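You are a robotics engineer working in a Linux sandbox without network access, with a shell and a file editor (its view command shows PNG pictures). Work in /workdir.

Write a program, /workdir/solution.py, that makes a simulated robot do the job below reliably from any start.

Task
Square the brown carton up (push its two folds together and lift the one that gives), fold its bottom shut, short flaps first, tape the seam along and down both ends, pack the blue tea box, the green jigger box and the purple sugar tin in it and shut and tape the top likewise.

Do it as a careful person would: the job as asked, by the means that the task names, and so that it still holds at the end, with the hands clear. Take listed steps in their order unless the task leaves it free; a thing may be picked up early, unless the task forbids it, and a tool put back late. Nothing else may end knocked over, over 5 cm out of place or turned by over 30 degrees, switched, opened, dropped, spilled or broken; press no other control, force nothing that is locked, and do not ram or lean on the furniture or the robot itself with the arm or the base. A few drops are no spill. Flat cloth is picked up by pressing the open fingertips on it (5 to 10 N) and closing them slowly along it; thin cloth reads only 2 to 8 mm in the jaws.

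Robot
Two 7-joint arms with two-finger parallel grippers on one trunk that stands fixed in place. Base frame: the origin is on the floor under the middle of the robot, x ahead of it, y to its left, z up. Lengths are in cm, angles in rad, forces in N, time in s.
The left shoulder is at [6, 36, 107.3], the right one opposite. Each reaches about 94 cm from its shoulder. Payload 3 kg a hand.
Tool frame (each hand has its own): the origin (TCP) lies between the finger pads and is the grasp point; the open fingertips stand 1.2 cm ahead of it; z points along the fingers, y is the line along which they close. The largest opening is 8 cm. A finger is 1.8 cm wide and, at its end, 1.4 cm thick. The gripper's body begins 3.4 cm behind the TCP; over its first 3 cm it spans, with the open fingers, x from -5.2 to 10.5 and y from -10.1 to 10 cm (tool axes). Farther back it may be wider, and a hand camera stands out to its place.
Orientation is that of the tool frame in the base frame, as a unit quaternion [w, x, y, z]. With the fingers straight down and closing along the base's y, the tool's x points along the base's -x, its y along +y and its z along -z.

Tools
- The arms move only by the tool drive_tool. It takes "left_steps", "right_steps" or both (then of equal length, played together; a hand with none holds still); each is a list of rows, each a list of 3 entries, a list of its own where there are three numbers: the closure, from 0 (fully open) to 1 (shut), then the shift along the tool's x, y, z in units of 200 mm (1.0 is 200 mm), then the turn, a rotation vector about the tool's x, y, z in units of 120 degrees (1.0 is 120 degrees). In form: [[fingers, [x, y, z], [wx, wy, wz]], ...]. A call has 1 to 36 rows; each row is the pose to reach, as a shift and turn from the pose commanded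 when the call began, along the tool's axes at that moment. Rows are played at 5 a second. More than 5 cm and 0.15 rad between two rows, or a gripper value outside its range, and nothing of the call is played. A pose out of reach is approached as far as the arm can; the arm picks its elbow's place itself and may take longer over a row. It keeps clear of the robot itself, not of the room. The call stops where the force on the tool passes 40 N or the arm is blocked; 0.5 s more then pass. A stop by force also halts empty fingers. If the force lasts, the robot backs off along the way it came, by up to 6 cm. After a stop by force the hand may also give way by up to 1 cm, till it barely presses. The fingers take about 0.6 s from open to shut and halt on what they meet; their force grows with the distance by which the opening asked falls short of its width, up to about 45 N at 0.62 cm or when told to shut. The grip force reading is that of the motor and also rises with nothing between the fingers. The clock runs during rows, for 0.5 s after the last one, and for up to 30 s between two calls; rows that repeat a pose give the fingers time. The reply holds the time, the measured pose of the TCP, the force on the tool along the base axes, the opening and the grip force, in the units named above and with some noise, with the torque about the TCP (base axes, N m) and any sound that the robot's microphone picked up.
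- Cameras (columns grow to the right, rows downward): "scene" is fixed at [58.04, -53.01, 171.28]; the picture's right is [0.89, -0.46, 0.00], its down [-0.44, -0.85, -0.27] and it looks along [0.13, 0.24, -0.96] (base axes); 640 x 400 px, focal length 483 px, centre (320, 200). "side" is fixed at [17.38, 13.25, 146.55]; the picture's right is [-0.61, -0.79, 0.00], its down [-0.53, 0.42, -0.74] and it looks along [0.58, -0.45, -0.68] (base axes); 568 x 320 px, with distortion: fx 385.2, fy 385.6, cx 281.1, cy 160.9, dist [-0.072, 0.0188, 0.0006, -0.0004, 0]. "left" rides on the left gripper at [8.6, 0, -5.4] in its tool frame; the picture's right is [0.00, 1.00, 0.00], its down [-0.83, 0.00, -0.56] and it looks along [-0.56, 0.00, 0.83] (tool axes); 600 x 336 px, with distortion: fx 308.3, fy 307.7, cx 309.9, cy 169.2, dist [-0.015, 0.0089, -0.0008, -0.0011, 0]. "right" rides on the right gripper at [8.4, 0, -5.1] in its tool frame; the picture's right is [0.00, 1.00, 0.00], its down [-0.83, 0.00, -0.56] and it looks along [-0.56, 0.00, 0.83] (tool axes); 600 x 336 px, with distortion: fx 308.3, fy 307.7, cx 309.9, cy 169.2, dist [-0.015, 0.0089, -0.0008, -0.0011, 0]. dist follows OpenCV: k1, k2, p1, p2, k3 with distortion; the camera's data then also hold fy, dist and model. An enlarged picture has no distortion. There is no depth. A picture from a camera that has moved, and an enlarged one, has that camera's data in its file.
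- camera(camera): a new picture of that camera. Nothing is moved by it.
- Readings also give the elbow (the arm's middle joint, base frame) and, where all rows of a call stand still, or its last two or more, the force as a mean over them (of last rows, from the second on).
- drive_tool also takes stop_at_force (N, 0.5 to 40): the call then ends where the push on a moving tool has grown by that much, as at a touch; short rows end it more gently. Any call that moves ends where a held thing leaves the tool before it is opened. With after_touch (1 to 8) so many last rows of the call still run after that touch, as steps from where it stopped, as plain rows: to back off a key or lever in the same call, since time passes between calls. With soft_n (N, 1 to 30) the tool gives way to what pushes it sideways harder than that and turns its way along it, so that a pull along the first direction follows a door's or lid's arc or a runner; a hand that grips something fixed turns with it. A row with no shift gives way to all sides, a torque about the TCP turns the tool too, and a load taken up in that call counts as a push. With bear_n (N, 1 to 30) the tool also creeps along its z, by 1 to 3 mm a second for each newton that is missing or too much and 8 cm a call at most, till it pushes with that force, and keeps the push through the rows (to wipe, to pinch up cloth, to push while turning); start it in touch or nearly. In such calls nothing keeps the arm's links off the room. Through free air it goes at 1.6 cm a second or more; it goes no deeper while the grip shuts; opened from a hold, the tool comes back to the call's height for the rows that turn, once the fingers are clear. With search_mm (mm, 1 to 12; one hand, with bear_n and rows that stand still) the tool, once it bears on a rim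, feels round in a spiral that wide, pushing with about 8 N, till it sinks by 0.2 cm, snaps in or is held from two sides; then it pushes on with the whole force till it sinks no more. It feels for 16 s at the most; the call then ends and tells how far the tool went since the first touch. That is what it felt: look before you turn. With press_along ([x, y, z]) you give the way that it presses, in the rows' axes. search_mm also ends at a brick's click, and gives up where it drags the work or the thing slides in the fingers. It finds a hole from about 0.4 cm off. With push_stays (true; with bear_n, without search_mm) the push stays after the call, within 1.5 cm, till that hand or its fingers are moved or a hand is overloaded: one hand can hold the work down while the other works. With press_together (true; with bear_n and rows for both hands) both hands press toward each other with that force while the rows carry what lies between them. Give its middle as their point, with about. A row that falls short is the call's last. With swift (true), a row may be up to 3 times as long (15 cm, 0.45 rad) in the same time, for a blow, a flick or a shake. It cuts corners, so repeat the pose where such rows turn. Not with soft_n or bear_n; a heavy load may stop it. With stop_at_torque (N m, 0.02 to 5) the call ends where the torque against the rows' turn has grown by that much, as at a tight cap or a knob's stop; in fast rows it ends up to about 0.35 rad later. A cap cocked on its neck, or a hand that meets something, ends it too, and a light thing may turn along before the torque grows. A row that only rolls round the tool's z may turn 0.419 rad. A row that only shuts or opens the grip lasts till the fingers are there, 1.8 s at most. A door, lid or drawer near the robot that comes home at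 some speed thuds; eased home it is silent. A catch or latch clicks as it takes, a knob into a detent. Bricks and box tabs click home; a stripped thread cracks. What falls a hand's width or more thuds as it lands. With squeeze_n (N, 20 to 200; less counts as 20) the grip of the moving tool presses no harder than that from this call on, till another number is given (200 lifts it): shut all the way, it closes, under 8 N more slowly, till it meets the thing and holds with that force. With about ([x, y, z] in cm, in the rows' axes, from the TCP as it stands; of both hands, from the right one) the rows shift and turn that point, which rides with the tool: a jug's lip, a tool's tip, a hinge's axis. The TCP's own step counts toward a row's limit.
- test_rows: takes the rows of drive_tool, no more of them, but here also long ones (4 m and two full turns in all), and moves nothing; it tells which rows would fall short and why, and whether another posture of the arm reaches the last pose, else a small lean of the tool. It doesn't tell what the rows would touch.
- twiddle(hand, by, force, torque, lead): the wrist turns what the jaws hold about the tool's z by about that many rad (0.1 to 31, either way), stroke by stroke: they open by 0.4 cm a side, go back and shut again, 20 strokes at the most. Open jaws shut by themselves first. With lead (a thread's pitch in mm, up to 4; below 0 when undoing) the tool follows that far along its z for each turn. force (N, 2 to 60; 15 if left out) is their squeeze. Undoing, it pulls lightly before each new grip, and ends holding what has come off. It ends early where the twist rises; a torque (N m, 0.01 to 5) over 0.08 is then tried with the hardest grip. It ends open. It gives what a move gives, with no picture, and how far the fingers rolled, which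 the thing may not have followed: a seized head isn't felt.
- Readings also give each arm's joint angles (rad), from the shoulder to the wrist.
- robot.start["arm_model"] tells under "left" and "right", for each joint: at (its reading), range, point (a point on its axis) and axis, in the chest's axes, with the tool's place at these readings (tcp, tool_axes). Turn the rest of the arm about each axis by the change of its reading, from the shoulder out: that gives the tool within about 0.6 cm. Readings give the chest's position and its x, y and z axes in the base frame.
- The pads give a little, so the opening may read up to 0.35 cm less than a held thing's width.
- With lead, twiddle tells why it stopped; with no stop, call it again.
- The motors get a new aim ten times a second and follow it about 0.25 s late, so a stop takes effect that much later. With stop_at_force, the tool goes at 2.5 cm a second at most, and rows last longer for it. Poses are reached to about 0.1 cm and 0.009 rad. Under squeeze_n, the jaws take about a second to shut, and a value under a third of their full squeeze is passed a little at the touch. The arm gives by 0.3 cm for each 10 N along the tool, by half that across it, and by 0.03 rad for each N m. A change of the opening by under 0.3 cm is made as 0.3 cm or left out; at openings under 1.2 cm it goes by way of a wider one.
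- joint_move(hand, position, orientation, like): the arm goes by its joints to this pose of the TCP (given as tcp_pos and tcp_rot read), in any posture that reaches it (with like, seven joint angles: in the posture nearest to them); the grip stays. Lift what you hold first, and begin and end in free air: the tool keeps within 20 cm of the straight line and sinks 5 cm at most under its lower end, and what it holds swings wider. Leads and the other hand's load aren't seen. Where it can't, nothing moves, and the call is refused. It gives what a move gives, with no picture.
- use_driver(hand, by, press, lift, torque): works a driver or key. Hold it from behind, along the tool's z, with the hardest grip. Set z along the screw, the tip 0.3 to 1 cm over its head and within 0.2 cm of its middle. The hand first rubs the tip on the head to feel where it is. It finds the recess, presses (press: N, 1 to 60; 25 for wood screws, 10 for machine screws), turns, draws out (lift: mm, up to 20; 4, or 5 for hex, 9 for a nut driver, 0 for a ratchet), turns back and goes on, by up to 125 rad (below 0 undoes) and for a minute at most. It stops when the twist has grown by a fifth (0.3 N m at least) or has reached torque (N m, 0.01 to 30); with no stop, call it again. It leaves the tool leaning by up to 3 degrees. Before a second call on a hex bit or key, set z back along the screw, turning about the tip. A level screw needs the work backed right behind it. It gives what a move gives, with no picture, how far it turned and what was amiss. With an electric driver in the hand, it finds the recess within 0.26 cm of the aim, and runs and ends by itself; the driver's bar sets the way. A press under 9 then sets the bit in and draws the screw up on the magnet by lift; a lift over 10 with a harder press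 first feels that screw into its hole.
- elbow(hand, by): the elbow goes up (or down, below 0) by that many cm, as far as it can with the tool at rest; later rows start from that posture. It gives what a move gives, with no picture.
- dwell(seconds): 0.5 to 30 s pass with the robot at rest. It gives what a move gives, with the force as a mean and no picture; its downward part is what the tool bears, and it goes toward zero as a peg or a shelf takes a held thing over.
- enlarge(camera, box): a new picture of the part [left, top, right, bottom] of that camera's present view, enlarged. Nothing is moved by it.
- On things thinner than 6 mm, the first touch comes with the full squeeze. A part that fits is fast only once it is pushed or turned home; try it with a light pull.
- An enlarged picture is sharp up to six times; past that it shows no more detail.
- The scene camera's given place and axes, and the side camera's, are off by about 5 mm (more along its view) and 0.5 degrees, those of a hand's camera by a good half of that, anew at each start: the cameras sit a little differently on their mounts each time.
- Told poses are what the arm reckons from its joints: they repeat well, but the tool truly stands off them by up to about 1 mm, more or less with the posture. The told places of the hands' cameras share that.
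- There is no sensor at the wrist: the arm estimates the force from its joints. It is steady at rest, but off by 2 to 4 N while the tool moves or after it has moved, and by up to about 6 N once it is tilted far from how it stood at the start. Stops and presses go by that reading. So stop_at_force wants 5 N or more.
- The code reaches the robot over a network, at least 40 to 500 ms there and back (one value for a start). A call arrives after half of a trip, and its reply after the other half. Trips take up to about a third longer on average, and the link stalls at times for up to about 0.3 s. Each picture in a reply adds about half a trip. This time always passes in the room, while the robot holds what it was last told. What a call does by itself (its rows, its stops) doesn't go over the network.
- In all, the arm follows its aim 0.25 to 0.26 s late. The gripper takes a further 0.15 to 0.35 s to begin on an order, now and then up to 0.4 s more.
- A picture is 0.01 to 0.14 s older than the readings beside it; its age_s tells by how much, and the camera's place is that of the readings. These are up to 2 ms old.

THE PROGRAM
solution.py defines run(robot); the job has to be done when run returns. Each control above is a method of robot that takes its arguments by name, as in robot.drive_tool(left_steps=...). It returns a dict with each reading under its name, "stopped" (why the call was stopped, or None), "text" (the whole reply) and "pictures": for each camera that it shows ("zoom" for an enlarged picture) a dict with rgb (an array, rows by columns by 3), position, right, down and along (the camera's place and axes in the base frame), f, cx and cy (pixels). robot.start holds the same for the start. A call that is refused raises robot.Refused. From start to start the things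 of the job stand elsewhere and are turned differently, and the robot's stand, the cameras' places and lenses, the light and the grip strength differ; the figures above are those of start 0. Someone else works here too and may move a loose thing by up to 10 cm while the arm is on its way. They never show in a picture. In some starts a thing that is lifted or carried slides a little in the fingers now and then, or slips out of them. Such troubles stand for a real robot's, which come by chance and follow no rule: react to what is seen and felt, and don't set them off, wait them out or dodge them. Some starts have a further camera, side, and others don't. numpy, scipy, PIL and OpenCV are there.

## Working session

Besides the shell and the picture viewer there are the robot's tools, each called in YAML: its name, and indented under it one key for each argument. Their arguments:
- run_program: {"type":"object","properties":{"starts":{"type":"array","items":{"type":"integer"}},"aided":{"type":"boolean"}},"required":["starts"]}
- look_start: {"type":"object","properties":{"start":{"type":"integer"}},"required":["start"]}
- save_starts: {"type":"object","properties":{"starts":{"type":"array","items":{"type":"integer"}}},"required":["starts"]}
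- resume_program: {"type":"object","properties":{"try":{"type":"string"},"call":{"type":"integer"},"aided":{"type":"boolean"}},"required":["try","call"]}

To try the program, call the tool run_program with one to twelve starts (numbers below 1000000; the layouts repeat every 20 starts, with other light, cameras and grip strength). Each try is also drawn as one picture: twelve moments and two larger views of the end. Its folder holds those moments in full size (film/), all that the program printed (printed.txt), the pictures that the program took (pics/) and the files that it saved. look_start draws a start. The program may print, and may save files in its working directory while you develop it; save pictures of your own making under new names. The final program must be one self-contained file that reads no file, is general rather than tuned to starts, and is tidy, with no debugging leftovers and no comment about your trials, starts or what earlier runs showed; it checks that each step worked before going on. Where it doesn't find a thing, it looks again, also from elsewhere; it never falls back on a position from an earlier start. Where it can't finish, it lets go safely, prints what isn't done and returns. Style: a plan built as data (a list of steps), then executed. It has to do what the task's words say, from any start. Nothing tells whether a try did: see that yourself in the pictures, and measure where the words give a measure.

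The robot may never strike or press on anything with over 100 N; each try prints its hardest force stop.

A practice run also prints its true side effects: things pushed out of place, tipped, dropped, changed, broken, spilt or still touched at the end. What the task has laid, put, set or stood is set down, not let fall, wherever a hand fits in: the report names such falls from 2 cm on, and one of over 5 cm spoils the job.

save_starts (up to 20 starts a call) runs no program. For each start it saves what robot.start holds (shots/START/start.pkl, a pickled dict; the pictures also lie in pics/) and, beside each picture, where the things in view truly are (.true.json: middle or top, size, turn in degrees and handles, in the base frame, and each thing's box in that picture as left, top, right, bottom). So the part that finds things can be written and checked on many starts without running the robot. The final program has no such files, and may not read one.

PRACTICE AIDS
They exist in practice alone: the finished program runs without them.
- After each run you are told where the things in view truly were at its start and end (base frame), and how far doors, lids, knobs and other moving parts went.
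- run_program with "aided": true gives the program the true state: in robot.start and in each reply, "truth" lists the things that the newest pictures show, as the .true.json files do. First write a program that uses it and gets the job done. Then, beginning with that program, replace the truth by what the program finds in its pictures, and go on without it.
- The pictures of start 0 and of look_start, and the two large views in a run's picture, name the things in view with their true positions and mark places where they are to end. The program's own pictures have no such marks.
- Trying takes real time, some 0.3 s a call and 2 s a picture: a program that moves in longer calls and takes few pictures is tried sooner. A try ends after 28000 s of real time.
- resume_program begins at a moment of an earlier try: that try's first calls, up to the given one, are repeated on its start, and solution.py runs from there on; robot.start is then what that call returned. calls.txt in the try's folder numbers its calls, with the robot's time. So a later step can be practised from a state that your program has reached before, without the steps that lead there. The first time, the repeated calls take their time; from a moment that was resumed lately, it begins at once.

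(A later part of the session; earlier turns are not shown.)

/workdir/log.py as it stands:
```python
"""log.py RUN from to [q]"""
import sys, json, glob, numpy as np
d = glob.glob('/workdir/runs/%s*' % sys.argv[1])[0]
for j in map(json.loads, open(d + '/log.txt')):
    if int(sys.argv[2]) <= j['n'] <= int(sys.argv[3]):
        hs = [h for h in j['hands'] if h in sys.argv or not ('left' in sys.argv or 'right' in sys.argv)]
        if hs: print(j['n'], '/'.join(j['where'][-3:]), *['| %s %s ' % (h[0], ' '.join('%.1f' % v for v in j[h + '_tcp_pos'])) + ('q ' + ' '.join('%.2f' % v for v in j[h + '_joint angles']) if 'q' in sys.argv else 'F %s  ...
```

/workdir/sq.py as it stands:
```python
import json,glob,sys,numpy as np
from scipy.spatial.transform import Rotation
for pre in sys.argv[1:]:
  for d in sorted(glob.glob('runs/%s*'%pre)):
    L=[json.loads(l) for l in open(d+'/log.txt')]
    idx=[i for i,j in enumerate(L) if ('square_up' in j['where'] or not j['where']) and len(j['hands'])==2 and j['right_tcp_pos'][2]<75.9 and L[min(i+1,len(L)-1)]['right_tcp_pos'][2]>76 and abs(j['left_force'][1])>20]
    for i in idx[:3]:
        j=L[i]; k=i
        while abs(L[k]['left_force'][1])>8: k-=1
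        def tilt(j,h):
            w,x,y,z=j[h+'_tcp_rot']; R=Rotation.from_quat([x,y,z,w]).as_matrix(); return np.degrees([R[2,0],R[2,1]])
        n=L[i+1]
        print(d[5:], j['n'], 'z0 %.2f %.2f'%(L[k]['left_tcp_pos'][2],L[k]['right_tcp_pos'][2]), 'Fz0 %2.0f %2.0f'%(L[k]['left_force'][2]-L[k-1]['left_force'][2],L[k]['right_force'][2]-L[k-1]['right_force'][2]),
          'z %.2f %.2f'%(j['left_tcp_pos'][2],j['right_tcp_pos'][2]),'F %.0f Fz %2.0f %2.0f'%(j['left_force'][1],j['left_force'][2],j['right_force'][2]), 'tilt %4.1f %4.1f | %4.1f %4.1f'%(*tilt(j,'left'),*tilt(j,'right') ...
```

run_program:
  starts: [200,201,203,205,206,209,210,211,214,215,216,218]

```text
start 200: the program ran to its end; ended at 1096 s after 736 calls; force stops 0; side effects: purple sugar tin was let fall 3 cm into its place; picture: runs/095_start200/film.png
truly, at the start (base frame, cm): blue tea box middle [61.9, -17.6, 76.1], turned 49.0 degrees; brown carton inside top [73.2, -33.3, 80.8], turned -153.0 degrees; green jigger box middle [68.7, 5.0, 76.1], turned -145.0 degrees; purple sugar tin middle [86.6, -13.1, 76.0], turned 132.0 degrees; brown carton right bottom flap middle [57.3, -37.4, 74.4], turned to -0.0 degrees (shut 90.0, open 0.0); brown carton back bottom flap middle [59.8, -35.7, 75.0], turned to 0.0 degrees (shut 90.0, open 0.0); brown carton right wall middle [60.9, -44.5, 74.4], turned to 2.0 degrees (shut 90.0, open 0.0); brown carton back wall middle [63.6, -43.2, 75.0], turned to 178.0 degrees (shut 90.0, open 0.0); brown carton right top flap middle [64.5, -51.7, 74.4], turned to -0.0 degrees (shut 90.0, open 0.0); brown carton back top flap middle [67.4, -50.7, 75.0], turned to 0.0 degrees (shut 90.0, open 0.0); brown carton front bottom flap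 middle [71.4, -29.8, 74.2], turned to 0.0 degrees (shut 90.0, open 0.0); brown carton left bottom flap middle [74.3, -28.8, 74.8], turned to 0.0 degrees (shut 90.0, open 0.0); brown carton left wall middle [77.9, -35.9, 74.8], turned to 2.0 degrees (shut 90.0, open 0.0)
truly, at the end (base frame, cm): brown carton middle [64.8, -15.7, 79.2], turned 159.0 degrees
truly, parts that move: brown carton right bottom flap turns from 90 (shut) to 0 (open) degrees: -0 at the start, -0 to 150.9 on the way, 89.6 at the end; brown carton back bottom flap turns from 90 (shut) to 0 (open) degrees: 0 at the start, 0 to 90.4 on the way, 90 at the end; brown carton right wall turns from 90 (shut) to 0 (open) degrees: 2 at the start, 2 to 135 on the way, 87.1 at the end; brown carton back wall turns from 90 (shut) to 0 (open) degrees: 178 at the start, 45 to 178 on the way, 92.9 at the end; brown carton right top flap turns from 90 (shut) to 0 (open) degrees: -0 at the start, -105.6 to 140.6 on the way, 90 at the end; brown carton back top flap turns from 90 (shut) to 0 (open) degrees: 0 at the start, -125.2 to 90.4 on the way, 90.3 at the end; brown carton front bottom flap turns from 90 (shut) to 0 (open) degrees: 0 at the start, 0 to 90.4 on the way, 90 at the end; brown carton left bottom flap turns from 90 (shut) to 0 (open) degrees: 0 at the start, 0 to 147.5 on the way, 89.6 at the end
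step 1 call 34 ['hover', 'rise', 'play', 'need']
set the things aside: a move was stopped: stopped in row 1 (left hand): the held thing left the tool; the commanded pose is now the measured one
letting go: the blue tea box is not in the fingers
step 1 call 99 ['hover', 'travel', 'play', 'need']
set the things aside: a move was stopped: stopped in row 19 (left hand): the held thing left the tool; the commanded pose is now the measured one
letting go: a move was stopped: stopped in row 1 (left hand): the held thing left the tool; the commanded pose is now the measured one
step 13 call 461 ['approach', 'rise', 'play', 'need']
pack the blue tea box: a move was stopped: stopped in row 4 (left hand): the held thing left the tool; the commanded pose is now the measured one
letting go: the blue tea box is not in the fingers
ALL DONE t=1095
carton 66.46 -9.29 -21.2

start 201: the program ran to its end; ended at 1373 s after 829 calls; force stops 0; side effects: purple sugar tin was let fall 2 cm into its place; picture: runs/095_start201/film.png
truly, at the start (base frame, cm): brown carton middle [72.6, -27.7, 74.2], turned -95.0 degrees; blue tea box middle [85.3, 4.4, 76.1], turned 180.0 degrees; brown carton inside top [68.1, -27.3, 80.8], turned -95.0 degrees; green jigger box middle [80.6, -7.7, 76.1], turned 87.0 degrees; purple sugar tin middle [57.9, -9.8, 76.0], turned 96.0 degrees; brown carton back bottom flap middle [63.0, -39.8, 75.0], turned to 0.0 degrees (shut 90.0, open 0.0); brown carton front bottom flap middle [64.2, -26.9, 74.2], turned to 0.0 degrees (shut 90.0, open 0.0); brown carton left bottom flap middle [64.9, -23.9, 74.8], turned to 0.0 degrees (shut 90.0, open 0.0); brown carton back wall middle [71.4, -40.6, 75.0], turned to 178.0 degrees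 (shut 90.0, open 0.0); brown carton left wall middle [72.9, -24.7, 74.8], turned to 2.0 degrees (shut 90.0, open 0.0); brown carton back top flap middle [79.7, -41.4, 75.0], turned to 0.0 degrees (shut 90.0, open 0.0); brown carton front top flap middle [80.9, -28.5, 74.2], turned to 0.0 degrees (shut 90.0, open 0.0); brown carton left top flap middle [80.8, -25.4, 74.8], turned to 0.0 degrees (shut 90.0, open 0.0)
truly, at the end (base frame, cm): brown carton middle [64.7, -15.7, 79.2], turned 162.0 degrees
truly, parts that move: brown carton back bottom flap turns from 90 (shut) to 0 (open) degrees: 0 at the start, 0 to 90.4 on the way, 90 at the end; brown carton front bottom flap turns from 90 (shut) to 0 (open) degrees: 0 at the start, 0 to 90.4 on the way, 90 at the end; brown carton left bottom flap turns from 90 (shut) to 0 (open) degrees: 0 at the start, 0 to 149.5 on the way, 89.7 at the end; brown carton back wall turns from 90 (shut) to 0 (open) degrees: 178 at the start, 45 to 178 on the way, 92.9 at the end; brown carton left wall turns from 90 (shut) to 0 (open) degrees: 2 at the start, 2 to 135 on the way, 87.1 at the end; brown carton back top flap turns from 90 (shut) to 0 (open) degrees: 0 at the start, -126.2 to 90.4 on the way, 90.4 at the end; brown carton front top flap turns from 90 (shut) to 0 (open) degrees: 0 at the start, -129.9 to 90.5 on the way, 90.3 at the end; brown carton left top flap turns from 90 (shut) to 0 (open) degrees: 0 at the start, -105.3 to 156.4 on the way, 94.6 at the end
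step 18 call 594 ['tape_seam', 'tape_far_end', 'check_seat', 'need']
tape the top: the tape gun has slid in the fingers
step 18 call 644 ['tape_seam', 'tape_far_end', 'check_seat', 'need']
tape the top: the tape gun has slid in the fingers
step 18 call 676 ['tape_seam', 'take_gun', 'play', 'need']
tape the top: a move was stopped: stopped in row 34 (right hand): the held thing left the tool; the commanded pose is now the measured one
ALL DONE t=1372
carton 66.11 -9.34 -18.4

start 203: the program ran to its end; ended at 1073 s after 645 calls; force stops 0; side effects: none; picture: runs/095_start203/film.png
truly, at the start (base frame, cm): brown carton middle [78.3, -17.6, 74.2], turned -119.0 degrees; blue tea box middle [59.2, -7.5, 76.1], turned -88.0 degrees; brown carton inside top [74.4, -15.4, 80.8], turned -119.0 degrees; green jigger box middle [66.6, 7.3, 76.1], turned 47.0 degrees; purple sugar tin middle [77.0, 0.7, 76.0], turned -156.0 degrees; brown carton right bottom flap middle [63.6, -27.7, 74.4], turned to -0.0 degrees (shut 90.0, open 0.0); brown carton back bottom flap middle [64.7, -24.9, 75.0], turned to 0.0 degrees (shut 90.0, open 0.0); brown carton right wall middle [70.5, -31.6, 74.4], turned to 2.0 degrees (shut 90.0, open 0.0); brown carton back wall middle [72.0, -28.9, 75.0], turned to 178.0 degrees (shut 90.0, open 0.0); brown carton right top flap middle [77.5, -35.5, 74.4], turned to -0.0 degrees (shut 90.0, open 0.0); brown carton back top flap middle [79.3, -33.0, 75.0], turned to 0.0 degrees (shut 90.0, open 0.0); brown carton left bottom flap middle [72.8, -11.1, 74.8], turned to 0.0 degrees (shut 90.0, open 0.0); brown carton front bottom flap middle [71.0, -13.5, 74.2], turned to 0.0 degrees (shut 90.0, open 0.0); brown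 carton left wall middle [79.8, -15.0, 74.8], turned to 2.0 degrees (shut 90.0, open 0.0); teal tape gun middle [75.0, -60.1, 76.9], turned 10.0 degrees; brown carton front top flap middle [85.6, -21.7, 74.2], turned to 0.0 degrees (shut 90.0, open 0.0)
truly, at the end (base frame, cm): brown carton middle [65.4, -15.2, 79.2], turned 161.0 degrees
truly, parts that move: brown carton right bottom flap turns from 90 (shut) to 0 (open) degrees: -0 at the start, -0 to 150.3 on the way, 89.7 at the end; brown carton back bottom flap turns from 90 (shut) to 0 (open) degrees: 0 at the start, 0 to 90.4 on the way, 90 at the end; brown carton right wall turns from 90 (shut) to 0 (open) degrees: 2 at the start, 2 to 135 on the way, 87 at the end; brown carton back wall turns from 90 (shut) to 0 (open) degrees: 178 at the start, 45 to 178 on the way, 93 at the end; brown carton right top flap turns from 90 (shut) to 0 (open) degrees: -0 at the start, -105.3 to 140.6 on the way, 90.7 at the end; brown carton back top flap turns from 90 (shut) to 0 (open) degrees: 0 at the start, -126.7 to 90.4 on the way, 90.4 at the end; brown carton left bottom flap turns from 90 (shut) to 0 (open) degrees: 0 at the start, 0 to 149.2 on the way, 89.7 at the end; brown carton front bottom flap turns from 90 (shut) to 0 (open) degrees: 0 at the start, 0 to 90.4 on the way, 90 at the end
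ALL DONE t=1071
carton 67.26 -8.89 -19.5

start 205: the program ran to its end; ended at 1024 s after 654 calls; force stops 0; side effects: none; picture: runs/095_start205/film.png
truly, at the start (base frame, cm): brown carton middle [72.1, -28.5, 74.2], turned -100.0 degrees; blue tea box middle [65.9, -5.7, 76.1], turned 112.0 degrees; brown carton inside top [67.7, -27.7, 80.8], turned -100.0 degrees; green jigger box middle [86.4, -13.1, 76.1], turned -57.0 degrees; purple sugar tin middle [80.1, -0.3, 76.0], turned 7.0 degrees; brown carton back bottom flap middle [61.6, -39.8, 75.0], turned to 0.0 degrees (shut 90.0, open 0.0); brown carton right bottom flap middle [61.5, -42.8, 74.4], turned to -0.0 degrees (shut 90.0, open 0.0); brown carton front bottom flap middle [63.8, -27.0, 74.2], turned to 0.0 degrees (shut 90.0, open 0.0); brown carton left bottom flap middle [64.7, -24.1, 74.8], turned to 0.0 degrees (shut 90.0, open 0.0); brown carton back wall middle [69.9, -41.3, 75.0], turned to 178.0 degrees (shut 90.0, open 0.0); brown carton right wall middle [69.3, -44.2, 74.4], turned to 2.0 degrees (shut 90.0, open 0.0); brown carton left wall middle [72.6, -25.5, 74.8], turned to 2.0 degrees (shut 90.0, open 0.0); brown carton back top flap middle [78.1, -42.7, 75.0], turned to 0.0 degrees (shut 90.0, open 0.0); brown carton right top flap middle [77.2, -45.6, 74.4], turned to -0.0 degrees (shut 90.0, open 0.0); brown carton front top flap middle [80.4, -29.9, 74.2], turned to 0.0 degrees (shut 90.0, open 0.0); brown carton left top flap middle [80.5, -26.9, 74.8], turned to 0.0 degrees (shut 90.0, open 0.0)
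truly, at the end (base frame, cm): brown carton middle [65.1, -15.4, 79.2], turned 162.0 degrees
truly, parts that move: brown carton back bottom flap turns from 90 (shut) to 0 (open) degrees: 0 at the start, 0 to 90.4 on the way, 90 at the end; brown carton right bottom flap turns from 90 (shut) to 0 (open) degrees: -0 at the start, -0 to 150.7 on the way, 89.7 at the end; brown carton front bottom flap turns from 90 (shut) to 0 (open) degrees: 0 at the start, -0.2 to 90.4 on the way, 90 at the end; brown carton left bottom flap turns from 90 (shut) to 0 (open) degrees: 0 at the start, 0 to 150.8 on the way, 89.7 at the end; brown carton back wall turns from 90 (shut) to 0 (open) degrees: 178 at the start, 45 to 178 on the way, 92.9 at the end; brown carton right wall turns from 90 (shut) to 0 (open) degrees: 2 at the start, 2 to 135 on the way, 87.1 at the end; brown carton left wall turns from 90 (shut) to 0 (open) degrees: 2 at the start, 2 to 135 on the way, 87.1 at the end; brown carton back top flap turns from 90 (shut) to 0 (open) degrees: 0 at the start, -128.7 to 90.4 on the way, 90.4 at the end
ALL DONE t=1023
carton 66.51 -9.09 -18.9

start 206: the program ran to its end; ended at 1068 s after 632 calls; force stops 0; side effects: purple sugar tin was let fall 2 cm into its place; picture: runs/095_start206/film.png
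truly, at the start (base frame, cm): brown carton middle [75.1, -32.2, 74.2], turned -115.0 degrees; blue tea box middle [81.9, 7.2, 76.1], turned -48.0 degrees; brown carton inside top [71.1, -30.3, 80.8], turned -115.0 degrees; green jigger box middle [68.1, 13.2, 76.1], turned 0.0 degrees; purple sugar tin middle [78.8, -9.3, 76.0], turned -179.0 degrees; brown carton back bottom flap middle [61.9, -40.3, 75.0], turned to 0.0 degrees (shut 90.0, open 0.0); brown carton right bottom flap middle [61.0, -43.2, 74.4], turned to -0.0 degrees (shut 90.0, open 0.0); brown carton back wall middle [69.5, -43.9, 75.0], turned to 178.0 degrees (shut 90.0, open 0.0); brown carton right wall middle [68.2, -46.7, 74.4], turned to 2.0 degrees (shut 90.0, open 0.0); brown carton front bottom flap middle [67.5, -28.6, 74.2], turned to 0.0 degrees (shut 90.0, open 0.0); brown carton left bottom flap middle [69.2, -26.1, 74.8], turned to 0.0 degrees (shut 90.0, open 0.0); brown carton left wall middle [76.4, -29.5, 74.8], turned to 2.0 degrees (shut 90.0, open 0.0); brown carton right top flap middle [75.4, -50.1, 74.4], turned to -0.0 degrees (shut 90.0, open 0.0); brown carton back top flap middle [77.1, -47.6, 75.0], turned to 0.0 degrees (shut 90.0, open 0.0)
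truly, at the end (base frame, cm): brown carton middle [64.6, -15.5, 79.2], turned 160.0 degrees
truly, parts that move: brown carton back bottom flap turns from 90 (shut) to 0 (open) degrees: 0 at the start, 0 to 90.4 on the way, 90 at the end; brown carton right bottom flap turns from 90 (shut) to 0 (open) degrees: -0 at the start, -0 to 148.8 on the way, 89.6 at the end; brown carton back wall turns from 90 (shut) to 0 (open) degrees: 178 at the start, 45 to 178 on the way, 92.9 at the end; brown carton right wall turns from 90 (shut) to 0 (open) degrees: 2 at the start, 2 to 135 on the way, 87.1 at the end; brown carton front bottom flap turns from 90 (shut) to 0 (open) degrees: 0 at the start, 0 to 90.4 on the way, 90 at the end; brown carton left bottom flap turns from 90 (shut) to 0 (open) degrees: 0 at the start, 0 to 149.1 on the way, 89.7 at the end; brown carton left wall turns from 90 (shut) to 0 (open) degrees: 2 at the start, 2 to 135 on the way, 87.1 at the end; brown carton right top flap turns from 90 (shut) to 0 (open) degrees: -0 at the start, -103.7 to 140.6 on the way, 90 at the end
step 1 call 16 ['shift', 'go', 'play', 'need']
set the things aside: a move was stopped: stopped in row 1 (left hand): the held thing left the tool; the commanded pose is now the measured one
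letting go: a move was stopped: stopped in row 1 (left hand): the held thing left the tool; the commanded pose is now the measured one
ALL DONE t=1066
carton 66.22 -9.1 -20.5

start 209: the program ran to its end; ended at 1353 s after 721 calls; force stops 0; side effects: none; picture: runs/095_start209/film.png
truly, at the start (base frame, cm): brown carton middle [70.1, -34.7, 74.2], turned -49.0 degrees; blue tea box middle [68.4, -9.8, 76.1], turned -13.0 degrees; brown carton inside top [66.7, -37.6, 80.8], turned -49.0 degrees; green jigger box middle [67.5, -0.2, 76.1], turned -151.0 degrees; purple sugar tin middle [82.3, -6.5, 76.0], turned -106.0 degrees; brown carton left bottom flap middle [62.1, -37.6, 74.8], turned to 0.0 degrees (shut 90.0, open 0.0); brown carton front bottom flap middle [63.7, -40.2, 74.2], turned to 0.0 degrees (shut 90.0, open 0.0); brown carton left wall middle [68.1, -32.4, 74.8], turned to 2.0 degrees (shut 90.0, open 0.0); brown carton back bottom flap middle [72.2, -50.0, 75.0], turned to 0.0 degrees (shut 90.0, open 0.0); brown carton left top flap middle [74.2, -27.2, 74.8], turned to 0.0 degrees (shut 90.0, open 0.0); brown carton back wall middle [78.6, -44.5, 75.0], turned to 178.0 degrees (shut 90.0, open 0.0); brown carton front top flap middle [76.4, -29.2, 74.2], turned to 0.0 degrees (shut 90.0, open 0.0)
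truly, at the end (base frame, cm): brown carton middle [64.6, -15.5, 79.2], turned 159.0 degrees
truly, parts that move: brown carton left bottom flap turns from 90 (shut) to 0 (open) degrees: 0 at the start, 0 to 149.3 on the way, 89.7 at the end; brown carton front bottom flap turns from 90 (shut) to 0 (open) degrees: 0 at the start, -0.1 to 90.4 on the way, 90 at the end; brown carton left wall turns from 90 (shut) to 0 (open) degrees: 2 at the start, 2 to 135 on the way, 87.1 at the end; brown carton back bottom flap turns from 90 (shut) to 0 (open) degrees: 0 at the start, 0 to 90.4 on the way, 90 at the end; brown carton left top flap turns from 90 (shut) to 0 (open) degrees: 0 at the start, -105 to 150.1 on the way, 90.8 at the end; brown carton back wall turns from 90 (shut) to 0 (open) degrees: 178 at the start, 45 to 178 on the way, 92.9 at the end; brown carton front top flap turns from 90 (shut) to 0 (open) degrees: 0 at the start, -130.1 to 90.4 on the way, 90.3 at the end; brown carton back top flap turns from 90 (shut) to 0 (open) degrees: 0 at the start, -126.1 to 90.4 on the way, 90.3 at the end
step 7 call 225 ['tape_seam', 'take_gun', 'play', 'need']
tape the bottom: a move was stopped: stopped in row 20 (right hand): the held thing left the tool; the commanded pose is now the measured one
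step 7 call 266 ['tape_seam', 'tape_far_end', 'check_seat', 'need']
tape the bottom: the tape gun has slid in the fingers
ALL DONE t=1351
carton 65.98 -9.28 -22.5

start 210: the program ran to its end; ended at 940 s after 627 calls; force stops 0; side effects: purple sugar tin was let fall 2 cm into its place; picture: runs/095_start210/film.png
truly, at the start (base frame, cm): brown carton middle [75.7, -28.8, 74.2], turned -120.0 degrees; blue tea box middle [60.3, -14.8, 76.1], turned -72.0 degrees; brown carton inside top [71.8, -26.6, 80.8], turned -120.0 degrees; green jigger box middle [61.2, 5.9, 76.1], turned 152.0 degrees; purple sugar tin middle [71.8, 0.6, 76.0], turned -59.0 degrees; brown carton back bottom flap middle [61.9, -36.0, 75.0], turned to 0.0 degrees (shut 90.0, open 0.0); brown carton right bottom flap middle [60.8, -38.8, 74.4], turned to -0.0 degrees (shut 90.0, open 0.0); brown carton back wall middle [69.2, -40.1, 75.0], turned to 178.0 degrees (shut 90.0, open 0.0); brown carton right wall middle [67.7, -42.8, 74.4], turned to 2.0 degrees (shut 90.0, open 0.0); brown carton front bottom flap middle [68.4, -24.7, 74.2], turned to 0.0 degrees (shut 90.0, open 0.0); brown carton left bottom flap middle [70.2, -22.3, 74.8], turned to 0.0 degrees (shut 90.0, open 0.0); brown carton right top flap middle [74.7, -46.7, 74.4], turned to -0.0 degrees (shut 90.0, open 0.0); brown carton back top flap middle [76.5, -44.3, 75.0], turned to 0.0 degrees (shut 90.0, open 0.0); brown carton left wall middle [77.1, -26.2, 74.8], turned to 2.0 degrees (shut 90.0, open 0.0)
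truly, at the end (base frame, cm): brown carton middle [65.0, -15.8, 79.2], turned 159.0 degrees
truly, parts that move: brown carton back bottom flap turns from 90 (shut) to 0 (open) degrees: 0 at the start, 0 to 90.4 on the way, 90 at the end; brown carton right bottom flap turns from 90 (shut) to 0 (open) degrees: -0 at the start, -0 to 149 on the way, 89.7 at the end; brown carton back wall turns from 90 (shut) to 0 (open) degrees: 178 at the start, 45 to 178 on the way, 92.9 at the end; brown carton right wall turns from 90 (shut) to 0 (open) degrees: 2 at the start, 2 to 135 on the way, 87.1 at the end; brown carton front bottom flap turns from 90 (shut) to 0 (open) degrees: 0 at the start, -0.2 to 90.3 on the way, 90 at the end; brown carton left bottom flap turns from 90 (shut) to 0 (open) degrees: 0 at the start, 0 to 149.6 on the way, 89.7 at the end; brown carton right top flap turns from 90 (shut) to 0 (open) degrees: -0 at the start, -103.7 to 135.5 on the way, 90 at the end; brown carton back top flap turns from 90 (shut) to 0 (open) degrees: 0 at the start, -126.1 to 90.4 on the way, 90.3 at the end
ALL DONE t=939
carton 66.75 -9.57 -20.8

start 211: the program ran to its end; ended at 944 s after 660 calls; force stops 0; side effects: purple sugar tin was let fall 2 cm into its place; picture: runs/095_start211/film.png
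truly, at the start (base frame, cm): brown carton middle [68.4, -25.7, 74.2], turned 47.0 degrees; blue tea box middle [66.3, -1.5, 76.1], turned 49.0 degrees; brown carton inside top [71.7, -28.7, 80.8], turned 47.0 degrees; green jigger box middle [72.6, 16.7, 76.1], turned -67.0 degrees; purple sugar tin middle [83.6, 6.4, 76.0], turned -66.0 degrees; brown carton left wall middle [66.4, -27.9, 74.8], turned to 2.0 degrees (shut 90.0, open 0.0); brown carton left top flap middle [60.5, -22.5, 74.8], turned to 0.0 degrees (shut 90.0, open 0.0); brown carton left bottom flap middle [72.3, -33.3, 74.8], turned to 0.0 degrees (shut 90.0, open 0.0); brown carton front top flap middle [62.2, -20.0, 74.2], turned to 0.0 degrees (shut 90.0, open 0.0); brown carton front bottom flap middle [74.6, -31.4, 74.2], turned to 0.0 degrees (shut 90.0, open 0.0); teal tape gun middle [75.0, -60.1, 76.9], turned 10.0 degrees; brown carton right top flap middle [73.3, -8.5, 74.4], turned to -0.0 degrees (shut 90.0, open 0.0); brown carton back top flap middle [71.0, -10.5, 75.0], turned to 0.0 degrees (shut 90.0, open 0.0); brown carton back wall middle [77.2, -16.1, 75.0], turned to 178.0 degrees (shut 90.0, open 0.0); brown carton back bottom flap middle [83.4, -21.8, 75.0], turned to 0.0 degrees (shut 90.0, open 0.0); brown carton right wall middle [79.3, -13.9, 74.4], turned to 2.0 degrees (shut 90.0, open 0.0)
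truly, at the end (base frame, cm): brown carton middle [65.0, -15.7, 79.2], turned 161.0 degrees
truly, parts that move: brown carton left wall turns from 90 (shut) to 0 (open) degrees: 2 at the start, 2 to 135 on the way, 87.1 at the end; brown carton left top flap turns from 90 (shut) to 0 (open) degrees: 0 at the start, -106.1 to 151.4 on the way, 91.6 at the end; brown carton left bottom flap turns from 90 (shut) to 0 (open) degrees: 0 at the start, 0 to 150.4 on the way, 89.7 at the end; brown carton front top flap turns from 90 (shut) to 0 (open) degrees: 0 at the start, -130.6 to 90.4 on the way, 90.3 at the end; brown carton front bottom flap turns from 90 (shut) to 0 (open) degrees: 0 at the start, -0.4 to 90.4 on the way, 90 at the end; brown carton right top flap turns from 90 (shut) to 0 (open) degrees: -0 at the start, -105.3 to 140.6 on the way, 90 at the end; brown carton back top flap turns from 90 (shut) to 0 (open) degrees: 0 at the start, -129.5 to 90.4 on the way, 90.3 at the end; brown carton back wall turns from 90 (shut) to 0 (open) degrees: 178 at the start, 45 to 178 on the way, 92.9 at the end
ALL DONE t=944
carton 66.59 -9.4 -19.9

start 214: the program ran to its end; ended at 1033 s after 675 calls; force stops 2, the hardest at 40 N; side effects: purple sugar tin was let fall 2 cm into its place; picture: runs/095_start214/film.png
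truly, at the start (base frame, cm): brown carton middle [71.0, -32.0, 74.2], turned -111.0 degrees; blue tea box middle [80.7, -2.6, 76.1], turned 165.0 degrees; brown carton inside top [66.8, -30.3, 80.8], turned -111.0 degrees; green jigger box middle [66.5, -1.2, 76.1], turned 180.0 degrees; purple sugar tin middle [68.0, -11.1, 76.0], turned -33.0 degrees; brown carton back bottom flap middle [58.4, -41.0, 75.0], turned to 0.0 degrees (shut 90.0, open 0.0); brown carton front bottom flap middle [63.2, -28.9, 74.2], turned to 0.0 degrees (shut 90.0, open 0.0); brown carton back wall middle [66.2, -44.0, 75.0], turned to 178.0 degrees (shut 90.0, open 0.0); brown carton left bottom flap middle [64.6, -26.2, 74.8], turned to 0.0 degrees (shut 90.0, open 0.0); brown carton left wall middle [72.1, -29.1, 74.8], turned to 2.0 degrees (shut 90.0, open 0.0); brown carton back top flap middle [74.0, -47.1, 75.0], turned to 0.0 degrees (shut 90.0, open 0.0); brown carton front top flap middle [78.8, -35.0, 74.2], turned to 0.0 degrees (shut 90.0, open 0.0); brown carton left top flap middle [79.5, -32.1, 74.8], turned to 0.0 degrees (shut 90.0, open 0.0)
truly, at the end (base frame, cm): brown carton middle [65.0, -16.5, 79.2], turned 160.0 degrees
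truly, parts that move: brown carton back bottom flap turns from 90 (shut) to 0 (open) degrees: 0 at the start, 0 to 90.4 on the way, 90 at the end; brown carton front bottom flap turns from 90 (shut) to 0 (open) degrees: 0 at the start, -0.2 to 90.4 on the way, 90 at the end; brown carton back wall turns from 90 (shut) to 0 (open) degrees: 178 at the start, 45 to 178 on the way, 92.9 at the end; brown carton left bottom flap turns from 90 (shut) to 0 (open) degrees: 0 at the start, 0 to 149.7 on the way, 89.6 at the end; brown carton left wall turns from 90 (shut) to 0 (open) degrees: 2 at the start, 2 to 135 on the way, 87.1 at the end; brown carton back top flap turns from 90 (shut) to 0 (open) degrees: 0 at the start, -124.8 to 90.4 on the way, 90.3 at the end; brown carton front top flap turns from 90 (shut) to 0 (open) degrees: 0 at the start, -129.2 to 90.4 on the way, 90.3 at the end; brown carton left top flap turns from 90 (shut) to 0 (open) degrees: 0 at the start, -104.1 to 148.7 on the way, 90 at the end
step 2 call 108 ['__exit__', 'retracing', 'play', 'need']
square the carton up: a move was stopped: stopped in row 20 (left hand): the force on the tool passed its limit at 40 N (the readings are from after the stop); the commanded pose is now the measured one
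step 2 call 129 ['__exit__', 'retracing', 'play', 'need']
square the carton up: a move was stopped: stopped in row 22 (left hand): the force on the tool passed its limit at 40 N (the readings are from after the stop); the commanded pose is now the measured one
ALL DONE t=1032
carton 66.78 -10.18 -20.9

start 215: the program ran to its end; ended at 1188 s after 753 calls; force stops 0; side effects: none; picture: runs/095_start215/film.png
truly, at the start (base frame, cm): brown carton middle [73.8, -23.4, 74.2], turned -97.0 degrees; blue tea box middle [77.0, -6.1, 76.1], turned -69.0 degrees; brown carton inside top [69.3, -22.8, 80.8], turned -97.0 degrees; green jigger box middle [88.0, -5.9, 76.1], turned 106.0 degrees; purple sugar tin middle [81.1, 13.5, 76.0], turned -109.0 degrees; brown carton back bottom flap middle [63.8, -35.2, 75.0], turned to 0.0 degrees (shut 90.0, open 0.0); brown carton front bottom flap middle [65.4, -22.3, 74.2], turned to 0.0 degrees (shut 90.0, open 0.0); brown carton left bottom flap middle [66.2, -19.4, 74.8], turned to 0.0 degrees (shut 90.0, open 0.0); brown carton back wall middle [72.1, -36.3, 75.0], turned to 178.0 degrees (shut 90.0, open 0.0); brown carton left wall middle [74.1, -20.4, 74.8], turned to 2.0 degrees (shut 90.0, open 0.0)
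truly, at the end (base frame, cm): brown carton middle [70.2, -12.5, 79.2], turned 160.0 degrees
truly, parts that move: brown carton back bottom flap turns from 90 (shut) to 0 (open) degrees: 0 at the start, 0 to 90.4 on the way, 90 at the end; brown carton front bottom flap turns from 90 (shut) to 0 (open) degrees: 0 at the start, -0.2 to 90.4 on the way, 90 at the end; brown carton left bottom flap turns from 90 (shut) to 0 (open) degrees: 0 at the start, 0 to 147.2 on the way, 89.6 at the end; brown carton back wall turns from 90 (shut) to 0 (open) degrees: 178 at the start, 45 to 178 on the way, 92.9 at the end; brown carton left wall turns from 90 (shut) to 0 (open) degrees: 2 at the start, 2 to 135 on the way, 87.1 at the end; brown carton right bottom flap turns from 90 (shut) to 0 (open) degrees: -0 at the start, -0 to 150.2 on the way, 89.7 at the end; brown carton left top flap turns from 90 (shut) to 0 (open) degrees: 0 at the start, -105.1 to 157.6 on the way, 95.5 at the end; brown carton front top flap turns from 90 (shut) to 0 (open) degrees: 0 at the start, -130.3 to 90.5 on the way, 90.3 at the end
step 2 call 169 ['square_up', 'need']
square the carton up: the folds do not give
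ALL DONE t=1187
carton 72.04 -6.16 -20.6

start 216: the program ran to its end; ended at 1045 s after 643 calls; force stops 0; side effects: purple sugar tin was let fall 2 cm into its place; picture: runs/095_start216/film.png
truly, at the start (base frame, cm): brown carton middle [73.8, -15.9, 74.2], turned -82.0 degrees; blue tea box middle [63.9, 11.6, 76.1], turned 11.0 degrees; brown carton inside top [69.4, -16.5, 80.8], turned -82.0 degrees; green jigger box middle [75.2, 1.6, 76.1], turned -7.0 degrees; purple sugar tin middle [74.8, 11.9, 76.0], turned -37.0 degrees; brown carton back bottom flap middle [67.3, -29.9, 75.0], turned to 0.0 degrees (shut 90.0, open 0.0); brown carton right bottom flap middle [68.1, -32.8, 74.4], turned to -0.0 degrees (shut 90.0, open 0.0); brown carton front bottom flap middle [65.5, -17.0, 74.2], turned to 0.0 degrees (shut 90.0, open 0.0); brown carton left bottom flap middle [65.4, -14.0, 74.8], turned to 0.0 degrees (shut 90.0, open 0.0); brown carton back wall middle [75.6, -28.7, 75.0], turned to 178.0 degrees (shut 90.0, open 0.0); brown carton right wall middle [76.0, -31.8, 74.4], turned to 2.0 degrees (shut 90.0, open 0.0); brown carton left wall middle [73.3, -12.9, 74.8], turned to 2.0 degrees (shut 90.0, open 0.0); brown carton back top flap middle [83.9, -27.6, 75.0], turned to 0.0 degrees (shut 90.0, open 0.0); brown carton right top flap middle [83.9, -30.6, 74.4], turned to -0.0 degrees (shut 90.0, open 0.0); brown carton front top flap middle [82.1, -14.7, 74.2], turned to 0.0 degrees (shut 90.0, open 0.0); brown carton left top flap middle [81.3, -11.8, 74.8], turned to 0.0 degrees (shut 90.0, open 0.0)
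truly, at the end (base frame, cm): brown carton middle [65.4, -16.1, 79.2], turned 160.0 degrees
truly, parts that move: brown carton back bottom flap turns from 90 (shut) to 0 (open) degrees: 0 at the start, 0 to 90.4 on the way, 90 at the end; brown carton right bottom flap turns from 90 (shut) to 0 (open) degrees: -0 at the start, -0 to 150.2 on the way, 89.7 at the end; brown carton front bottom flap turns from 90 (shut) to 0 (open) degrees: 0 at the start, -0.4 to 90.4 on the way, 90 at the end; brown carton left bottom flap turns from 90 (shut) to 0 (open) degrees: 0 at the start, 0 to 150 on the way, 89.7 at the end; brown carton back wall turns from 90 (shut) to 0 (open) degrees: 178 at the start, 45 to 178 on the way, 92.9 at the end; brown carton right wall turns from 90 (shut) to 0 (open) degrees: 2 at the start, 2 to 135 on the way, 87.1 at the end; brown carton left wall turns from 90 (shut) to 0 (open) degrees: 2 at the start, 2 to 135 on the way, 87.1 at the end; brown carton back top flap turns from 90 (shut) to 0 (open) degrees: 0 at the start, -125.2 to 90.4 on the way, 90.4 at the end
step 1 call 52 ['hover', 'travel', 'play', 'need']
set the things aside: a move was stopped: stopped in row 9 (left hand): the held thing left the tool; the commanded pose is now the measured one
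letting go: the green jigger box is not in the fingers
step 1 call 73 ['shift', 'go', 'play', 'need']
set the things aside: a move was stopped: stopped in row 1 (left hand): the held thing left the tool; the commanded pose is now the measured one
letting go: the green jigger box is not in the fingers
ALL DONE t=1044
carton 66.93 -9.71 -20.1

start 218: the program ran to its end; ended at 1056 s after 622 calls; force stops 0; side effects: purple sugar tin was let fall 2 cm into its place; picture: runs/095_start218/film.png
truly, at the start (base frame, cm): brown carton middle [67.6, -22.3, 74.2], turned -81.0 degrees; blue tea box middle [57.2, 2.2, 76.1], turned -108.0 degrees; brown carton inside top [63.2, -23.0, 80.8], turned -81.0 degrees; green jigger box middle [71.3, -1.7, 76.1], turned 124.0 degrees; purple sugar tin middle [90.4, 8.1, 76.0], turned 51.0 degrees; brown carton front bottom flap middle [59.3, -23.6, 74.2], turned to 0.0 degrees (shut 90.0, open 0.0); brown carton left bottom flap middle [59.2, -20.6, 74.8], turned to 0.0 degrees (shut 90.0, open 0.0); brown carton back bottom flap middle [61.2, -36.4, 75.0], turned to 0.0 degrees (shut 90.0, open 0.0); brown carton right bottom flap middle [62.0, -39.4, 74.4], turned to -0.0 degrees (shut 90.0, open 0.0); brown carton left wall middle [67.1, -19.4, 74.8], turned to 2.0 degrees (shut 90.0, open 0.0); brown carton back wall middle [69.5, -35.2, 75.0], turned to 178.0 degrees (shut 90.0, open 0.0); brown carton right wall middle [70.0, -38.2, 74.4], turned to 2.0 degrees (shut 90.0, open 0.0); brown carton left top flap middle [75.0, -18.2, 74.8], turned to 0.0 degrees (shut 90.0, open 0.0); brown carton front top flap middle [75.9, -21.1, 74.2], turned to 0.0 degrees (shut 90.0, open 0.0); brown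 carton back top flap middle [77.8, -33.9, 75.0], turned to 0.0 degrees (shut 90.0, open 0.0)
truly, at the end (base frame, cm): brown carton middle [64.9, -15.7, 79.2], turned 162.0 degrees
truly, parts that move: brown carton front bottom flap turns from 90 (shut) to 0 (open) degrees: 0 at the start, -0.1 to 90.4 on the way, 90 at the end; brown carton left bottom flap turns from 90 (shut) to 0 (open) degrees: 0 at the start, 0 to 149.7 on the way, 89.7 at the end; brown carton back bottom flap turns from 90 (shut) to 0 (open) degrees: 0 at the start, 0 to 90.4 on the way, 90 at the end; brown carton right bottom flap turns from 90 (shut) to 0 (open) degrees: -0 at the start, -0 to 149.4 on the way, 89.7 at the end; brown carton left wall turns from 90 (shut) to 0 (open) degrees: 2 at the start, 2 to 135 on the way, 87.1 at the end; brown carton back wall turns from 90 (shut) to 0 (open) degrees: 178 at the start, 45 to 178 on the way, 92.9 at the end; brown carton right wall turns from 90 (shut) to 0 (open) degrees: 2 at the start, 2 to 135 on the way, 87.1 at the end; brown carton left top flap turns from 90 (shut) to 0 (open) degrees: 0 at the start, -104.7 to 147.8 on the way, 90 at the end
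ALL DONE t=1055
carton 66.35 -9.58 -19.4
```

```bash
cd /workdir; python3 sq.py 095 | cut -c5-150; python3 log.py 095_start214 98 108 | cut -c1-140; python3 log.py 095_start215 159 168 | cut -c1-140
```

```text
start200 186 z0 75.56 75.38 Fz0 -1 -0 z 75.52 75.50 F 34 Fz  5  0 tilt  1.1 -0.2 |  0.6  0.0 next F 7 then 5
start201 128 z0 75.55 75.34 Fz0 -0 -0 z 75.52 75.52 F 31 Fz 13 -0 tilt  1.1 -0.2 |  0.6  0.0 next F 8 then 5
start203 108 z0 75.53 75.38 Fz0 -0  0 z 75.53 75.51 F 32 Fz  7  2 tilt  1.1 -0.3 |  0.7 -0.1 next F 8 then 6
start205 132 z0 75.40 75.44 Fz0  1  1 z 75.47 75.55 F 32 Fz  7 -1 tilt  0.7 -0.4 |  0.6  0.0 next F 7 then 4
start206 115 z0 75.58 75.34 Fz0 -2 -1 z 75.56 75.45 F 33 Fz  7  1 tilt  1.5 -0.6 |  0.8  0.0 next F 7 then 6
start209 111 z0 75.56 75.40 Fz0  2  0 z 75.51 75.57 F 33 Fz  9 -0 tilt  1.5 -0.4 |  0.9 -0.0 next F 8 then 3
start210 105 z0 75.60 75.45 Fz0  0  0 z 75.61 75.46 F 31 Fz  6 -0 tilt  0.8 -0.5 |  0.9 -0.0 next F 6 then 5
start211 143 z0 75.54 75.38 Fz0  0 -1 z 75.54 75.49 F 32 Fz  8 -0 tilt  0.9 -0.4 |  0.6  0.1 next F 8 then 4
start214 104 z0 75.48 75.40 Fz0 -0 -2 z 75.56 75.48 F 32 Fz  4  1 tilt  1.4 -0.4 |  0.9  0.3 next F 11 then 24
start214 125 z0 75.54 75.42 Fz0 -1  2 z 75.53 75.46 F 32 Fz  3  1 tilt  1.2 -0.2 |  0.9  0.1 next F 10 then 25
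start214 145 z0 75.59 75.40 Fz0 -4  0 z 75.52 75.45 F 32 Fz  5  4 tilt  1.3 -0.3 |  0.6  0.1 next F 7 then 1
start215 164 z0 75.53 75.45 Fz0 -1  0 z 75.55 75.48 F 32 Fz  7  0 tilt  1.0 -0.1 |  0.8  0.0 next F 11 then 23
start215 185 z0 75.48 75.39 Fz0 -1  1 z 75.48 75.43 F 32 Fz  6  1 tilt  1.1 -0.1 |  0.8 -0.1 next F 8 then 7
start216 128 z0 75.58 75.40 Fz0  0 -0 z 75.55 75.54 F 33 Fz  8  1 tilt  1.1 -0.2 |  0.8 -0.1 next F 8 then 6
start218 100 z0 75.55 75.37 Fz0 -0 -1 z 75.50 75.54 F 32 Fz  8  0 tilt  1.2 -0.4 |  0.7 -0.1 next F 6 then 5
100 square_up | l 65.8 -1.5 77.0 F 1 -0 -2 w5.25 | r 68.5 -37.8 76.8 F -1 -1 4 w5.20  
101 square_up | l 65.9 -1.4 75.5 F -1 -2 -2 w5.25 | r 68.5 -37.7 75.4 F 1 -0 2 w5.20  
102 square_up | l 66.3 -2.8 75.6 F -0 16 1 w5.25 | r 68.4 -36.5 75.5 F 3 -21 0 w5.20  
103 square_up | l 66.4 -2.9 75.6 F -4 27 4 w5.25 | r 68.3 -36.5 75.5 F 4 -30 1 w5.20  
104 square_up | l 66.4 -2.9 75.6 F -4 32 4 w5.25 | r 68.3 -36.5 75.5 F 4 -33 1 w5.20  
105 square_up | l 66.1 -2.3 76.8 F -1 11 -5 w5.25 | r 68.3 -35.8 80.3 F 2 -13 3 w5.20  
106 square_up | l 66.1 -2.2 79.0 F -3 13 -4 w5.25 | r 68.3 -35.9 81.1 F 2 -15 2 w5.20  
107 square_up | l 66.3 -2.3 81.3 F -3 24 -2 w5.25 | r 68.4 -36.1 81.8 F 2 -27 2 w5.20  
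108 square_up/retracing | l 66.3 -2.8 75.5 F 0 -1 -6 w5.25 | r 68.3 -36.2 77.1 F -0 -1 2 w5.20  stopped in row 20 (left hand): the force on 
160 square_up | l 70.6 5.0 77.0 F -1 0 2 w5.24 | r 73.9 -31.2 76.9 F -1 1 0 w5.22  
161 square_up | l 70.8 5.0 75.5 F 0 1 1 w5.24 | r 73.9 -31.3 75.5 F 2 2 1 w5.22  
162 square_up | l 71.1 3.5 75.5 F -2 19 3 w5.25 | r 73.8 -30.1 75.5 F 2 -17 0 w5.20  
163 square_up | l 71.2 3.5 75.6 F -4 28 7 w5.25 | r 73.9 -30.1 75.5 F 2 -25 2 w5.20  
164 square_up | l 71.2 3.5 75.5 F -5 32 7 w5.25 | r 73.8 -30.1 75.5 F 4 -30 0 w5.20  
165 square_up | l 71.0 4.0 76.8 F -1 11 -2 w5.25 | r 73.8 -29.4 80.3 F 2 -10 0 w5.22  
166 square_up | l 71.0 4.1 79.0 F -1 14 -3 w5.25 | r 73.8 -29.4 81.1 F 2 -13 0 w5.22  
167 square_up | l 71.1 4.0 81.3 F -3 23 -1 w5.25 | r 73.8 -29.7 81.8 F 2 -21 -0 w5.22  
168 square_up/retracing | l 70.8 5.0 75.7 F -0 1 -1 w5.24 | r 73.9 -31.3 75.7 F -0 1 0 w5.22  
```

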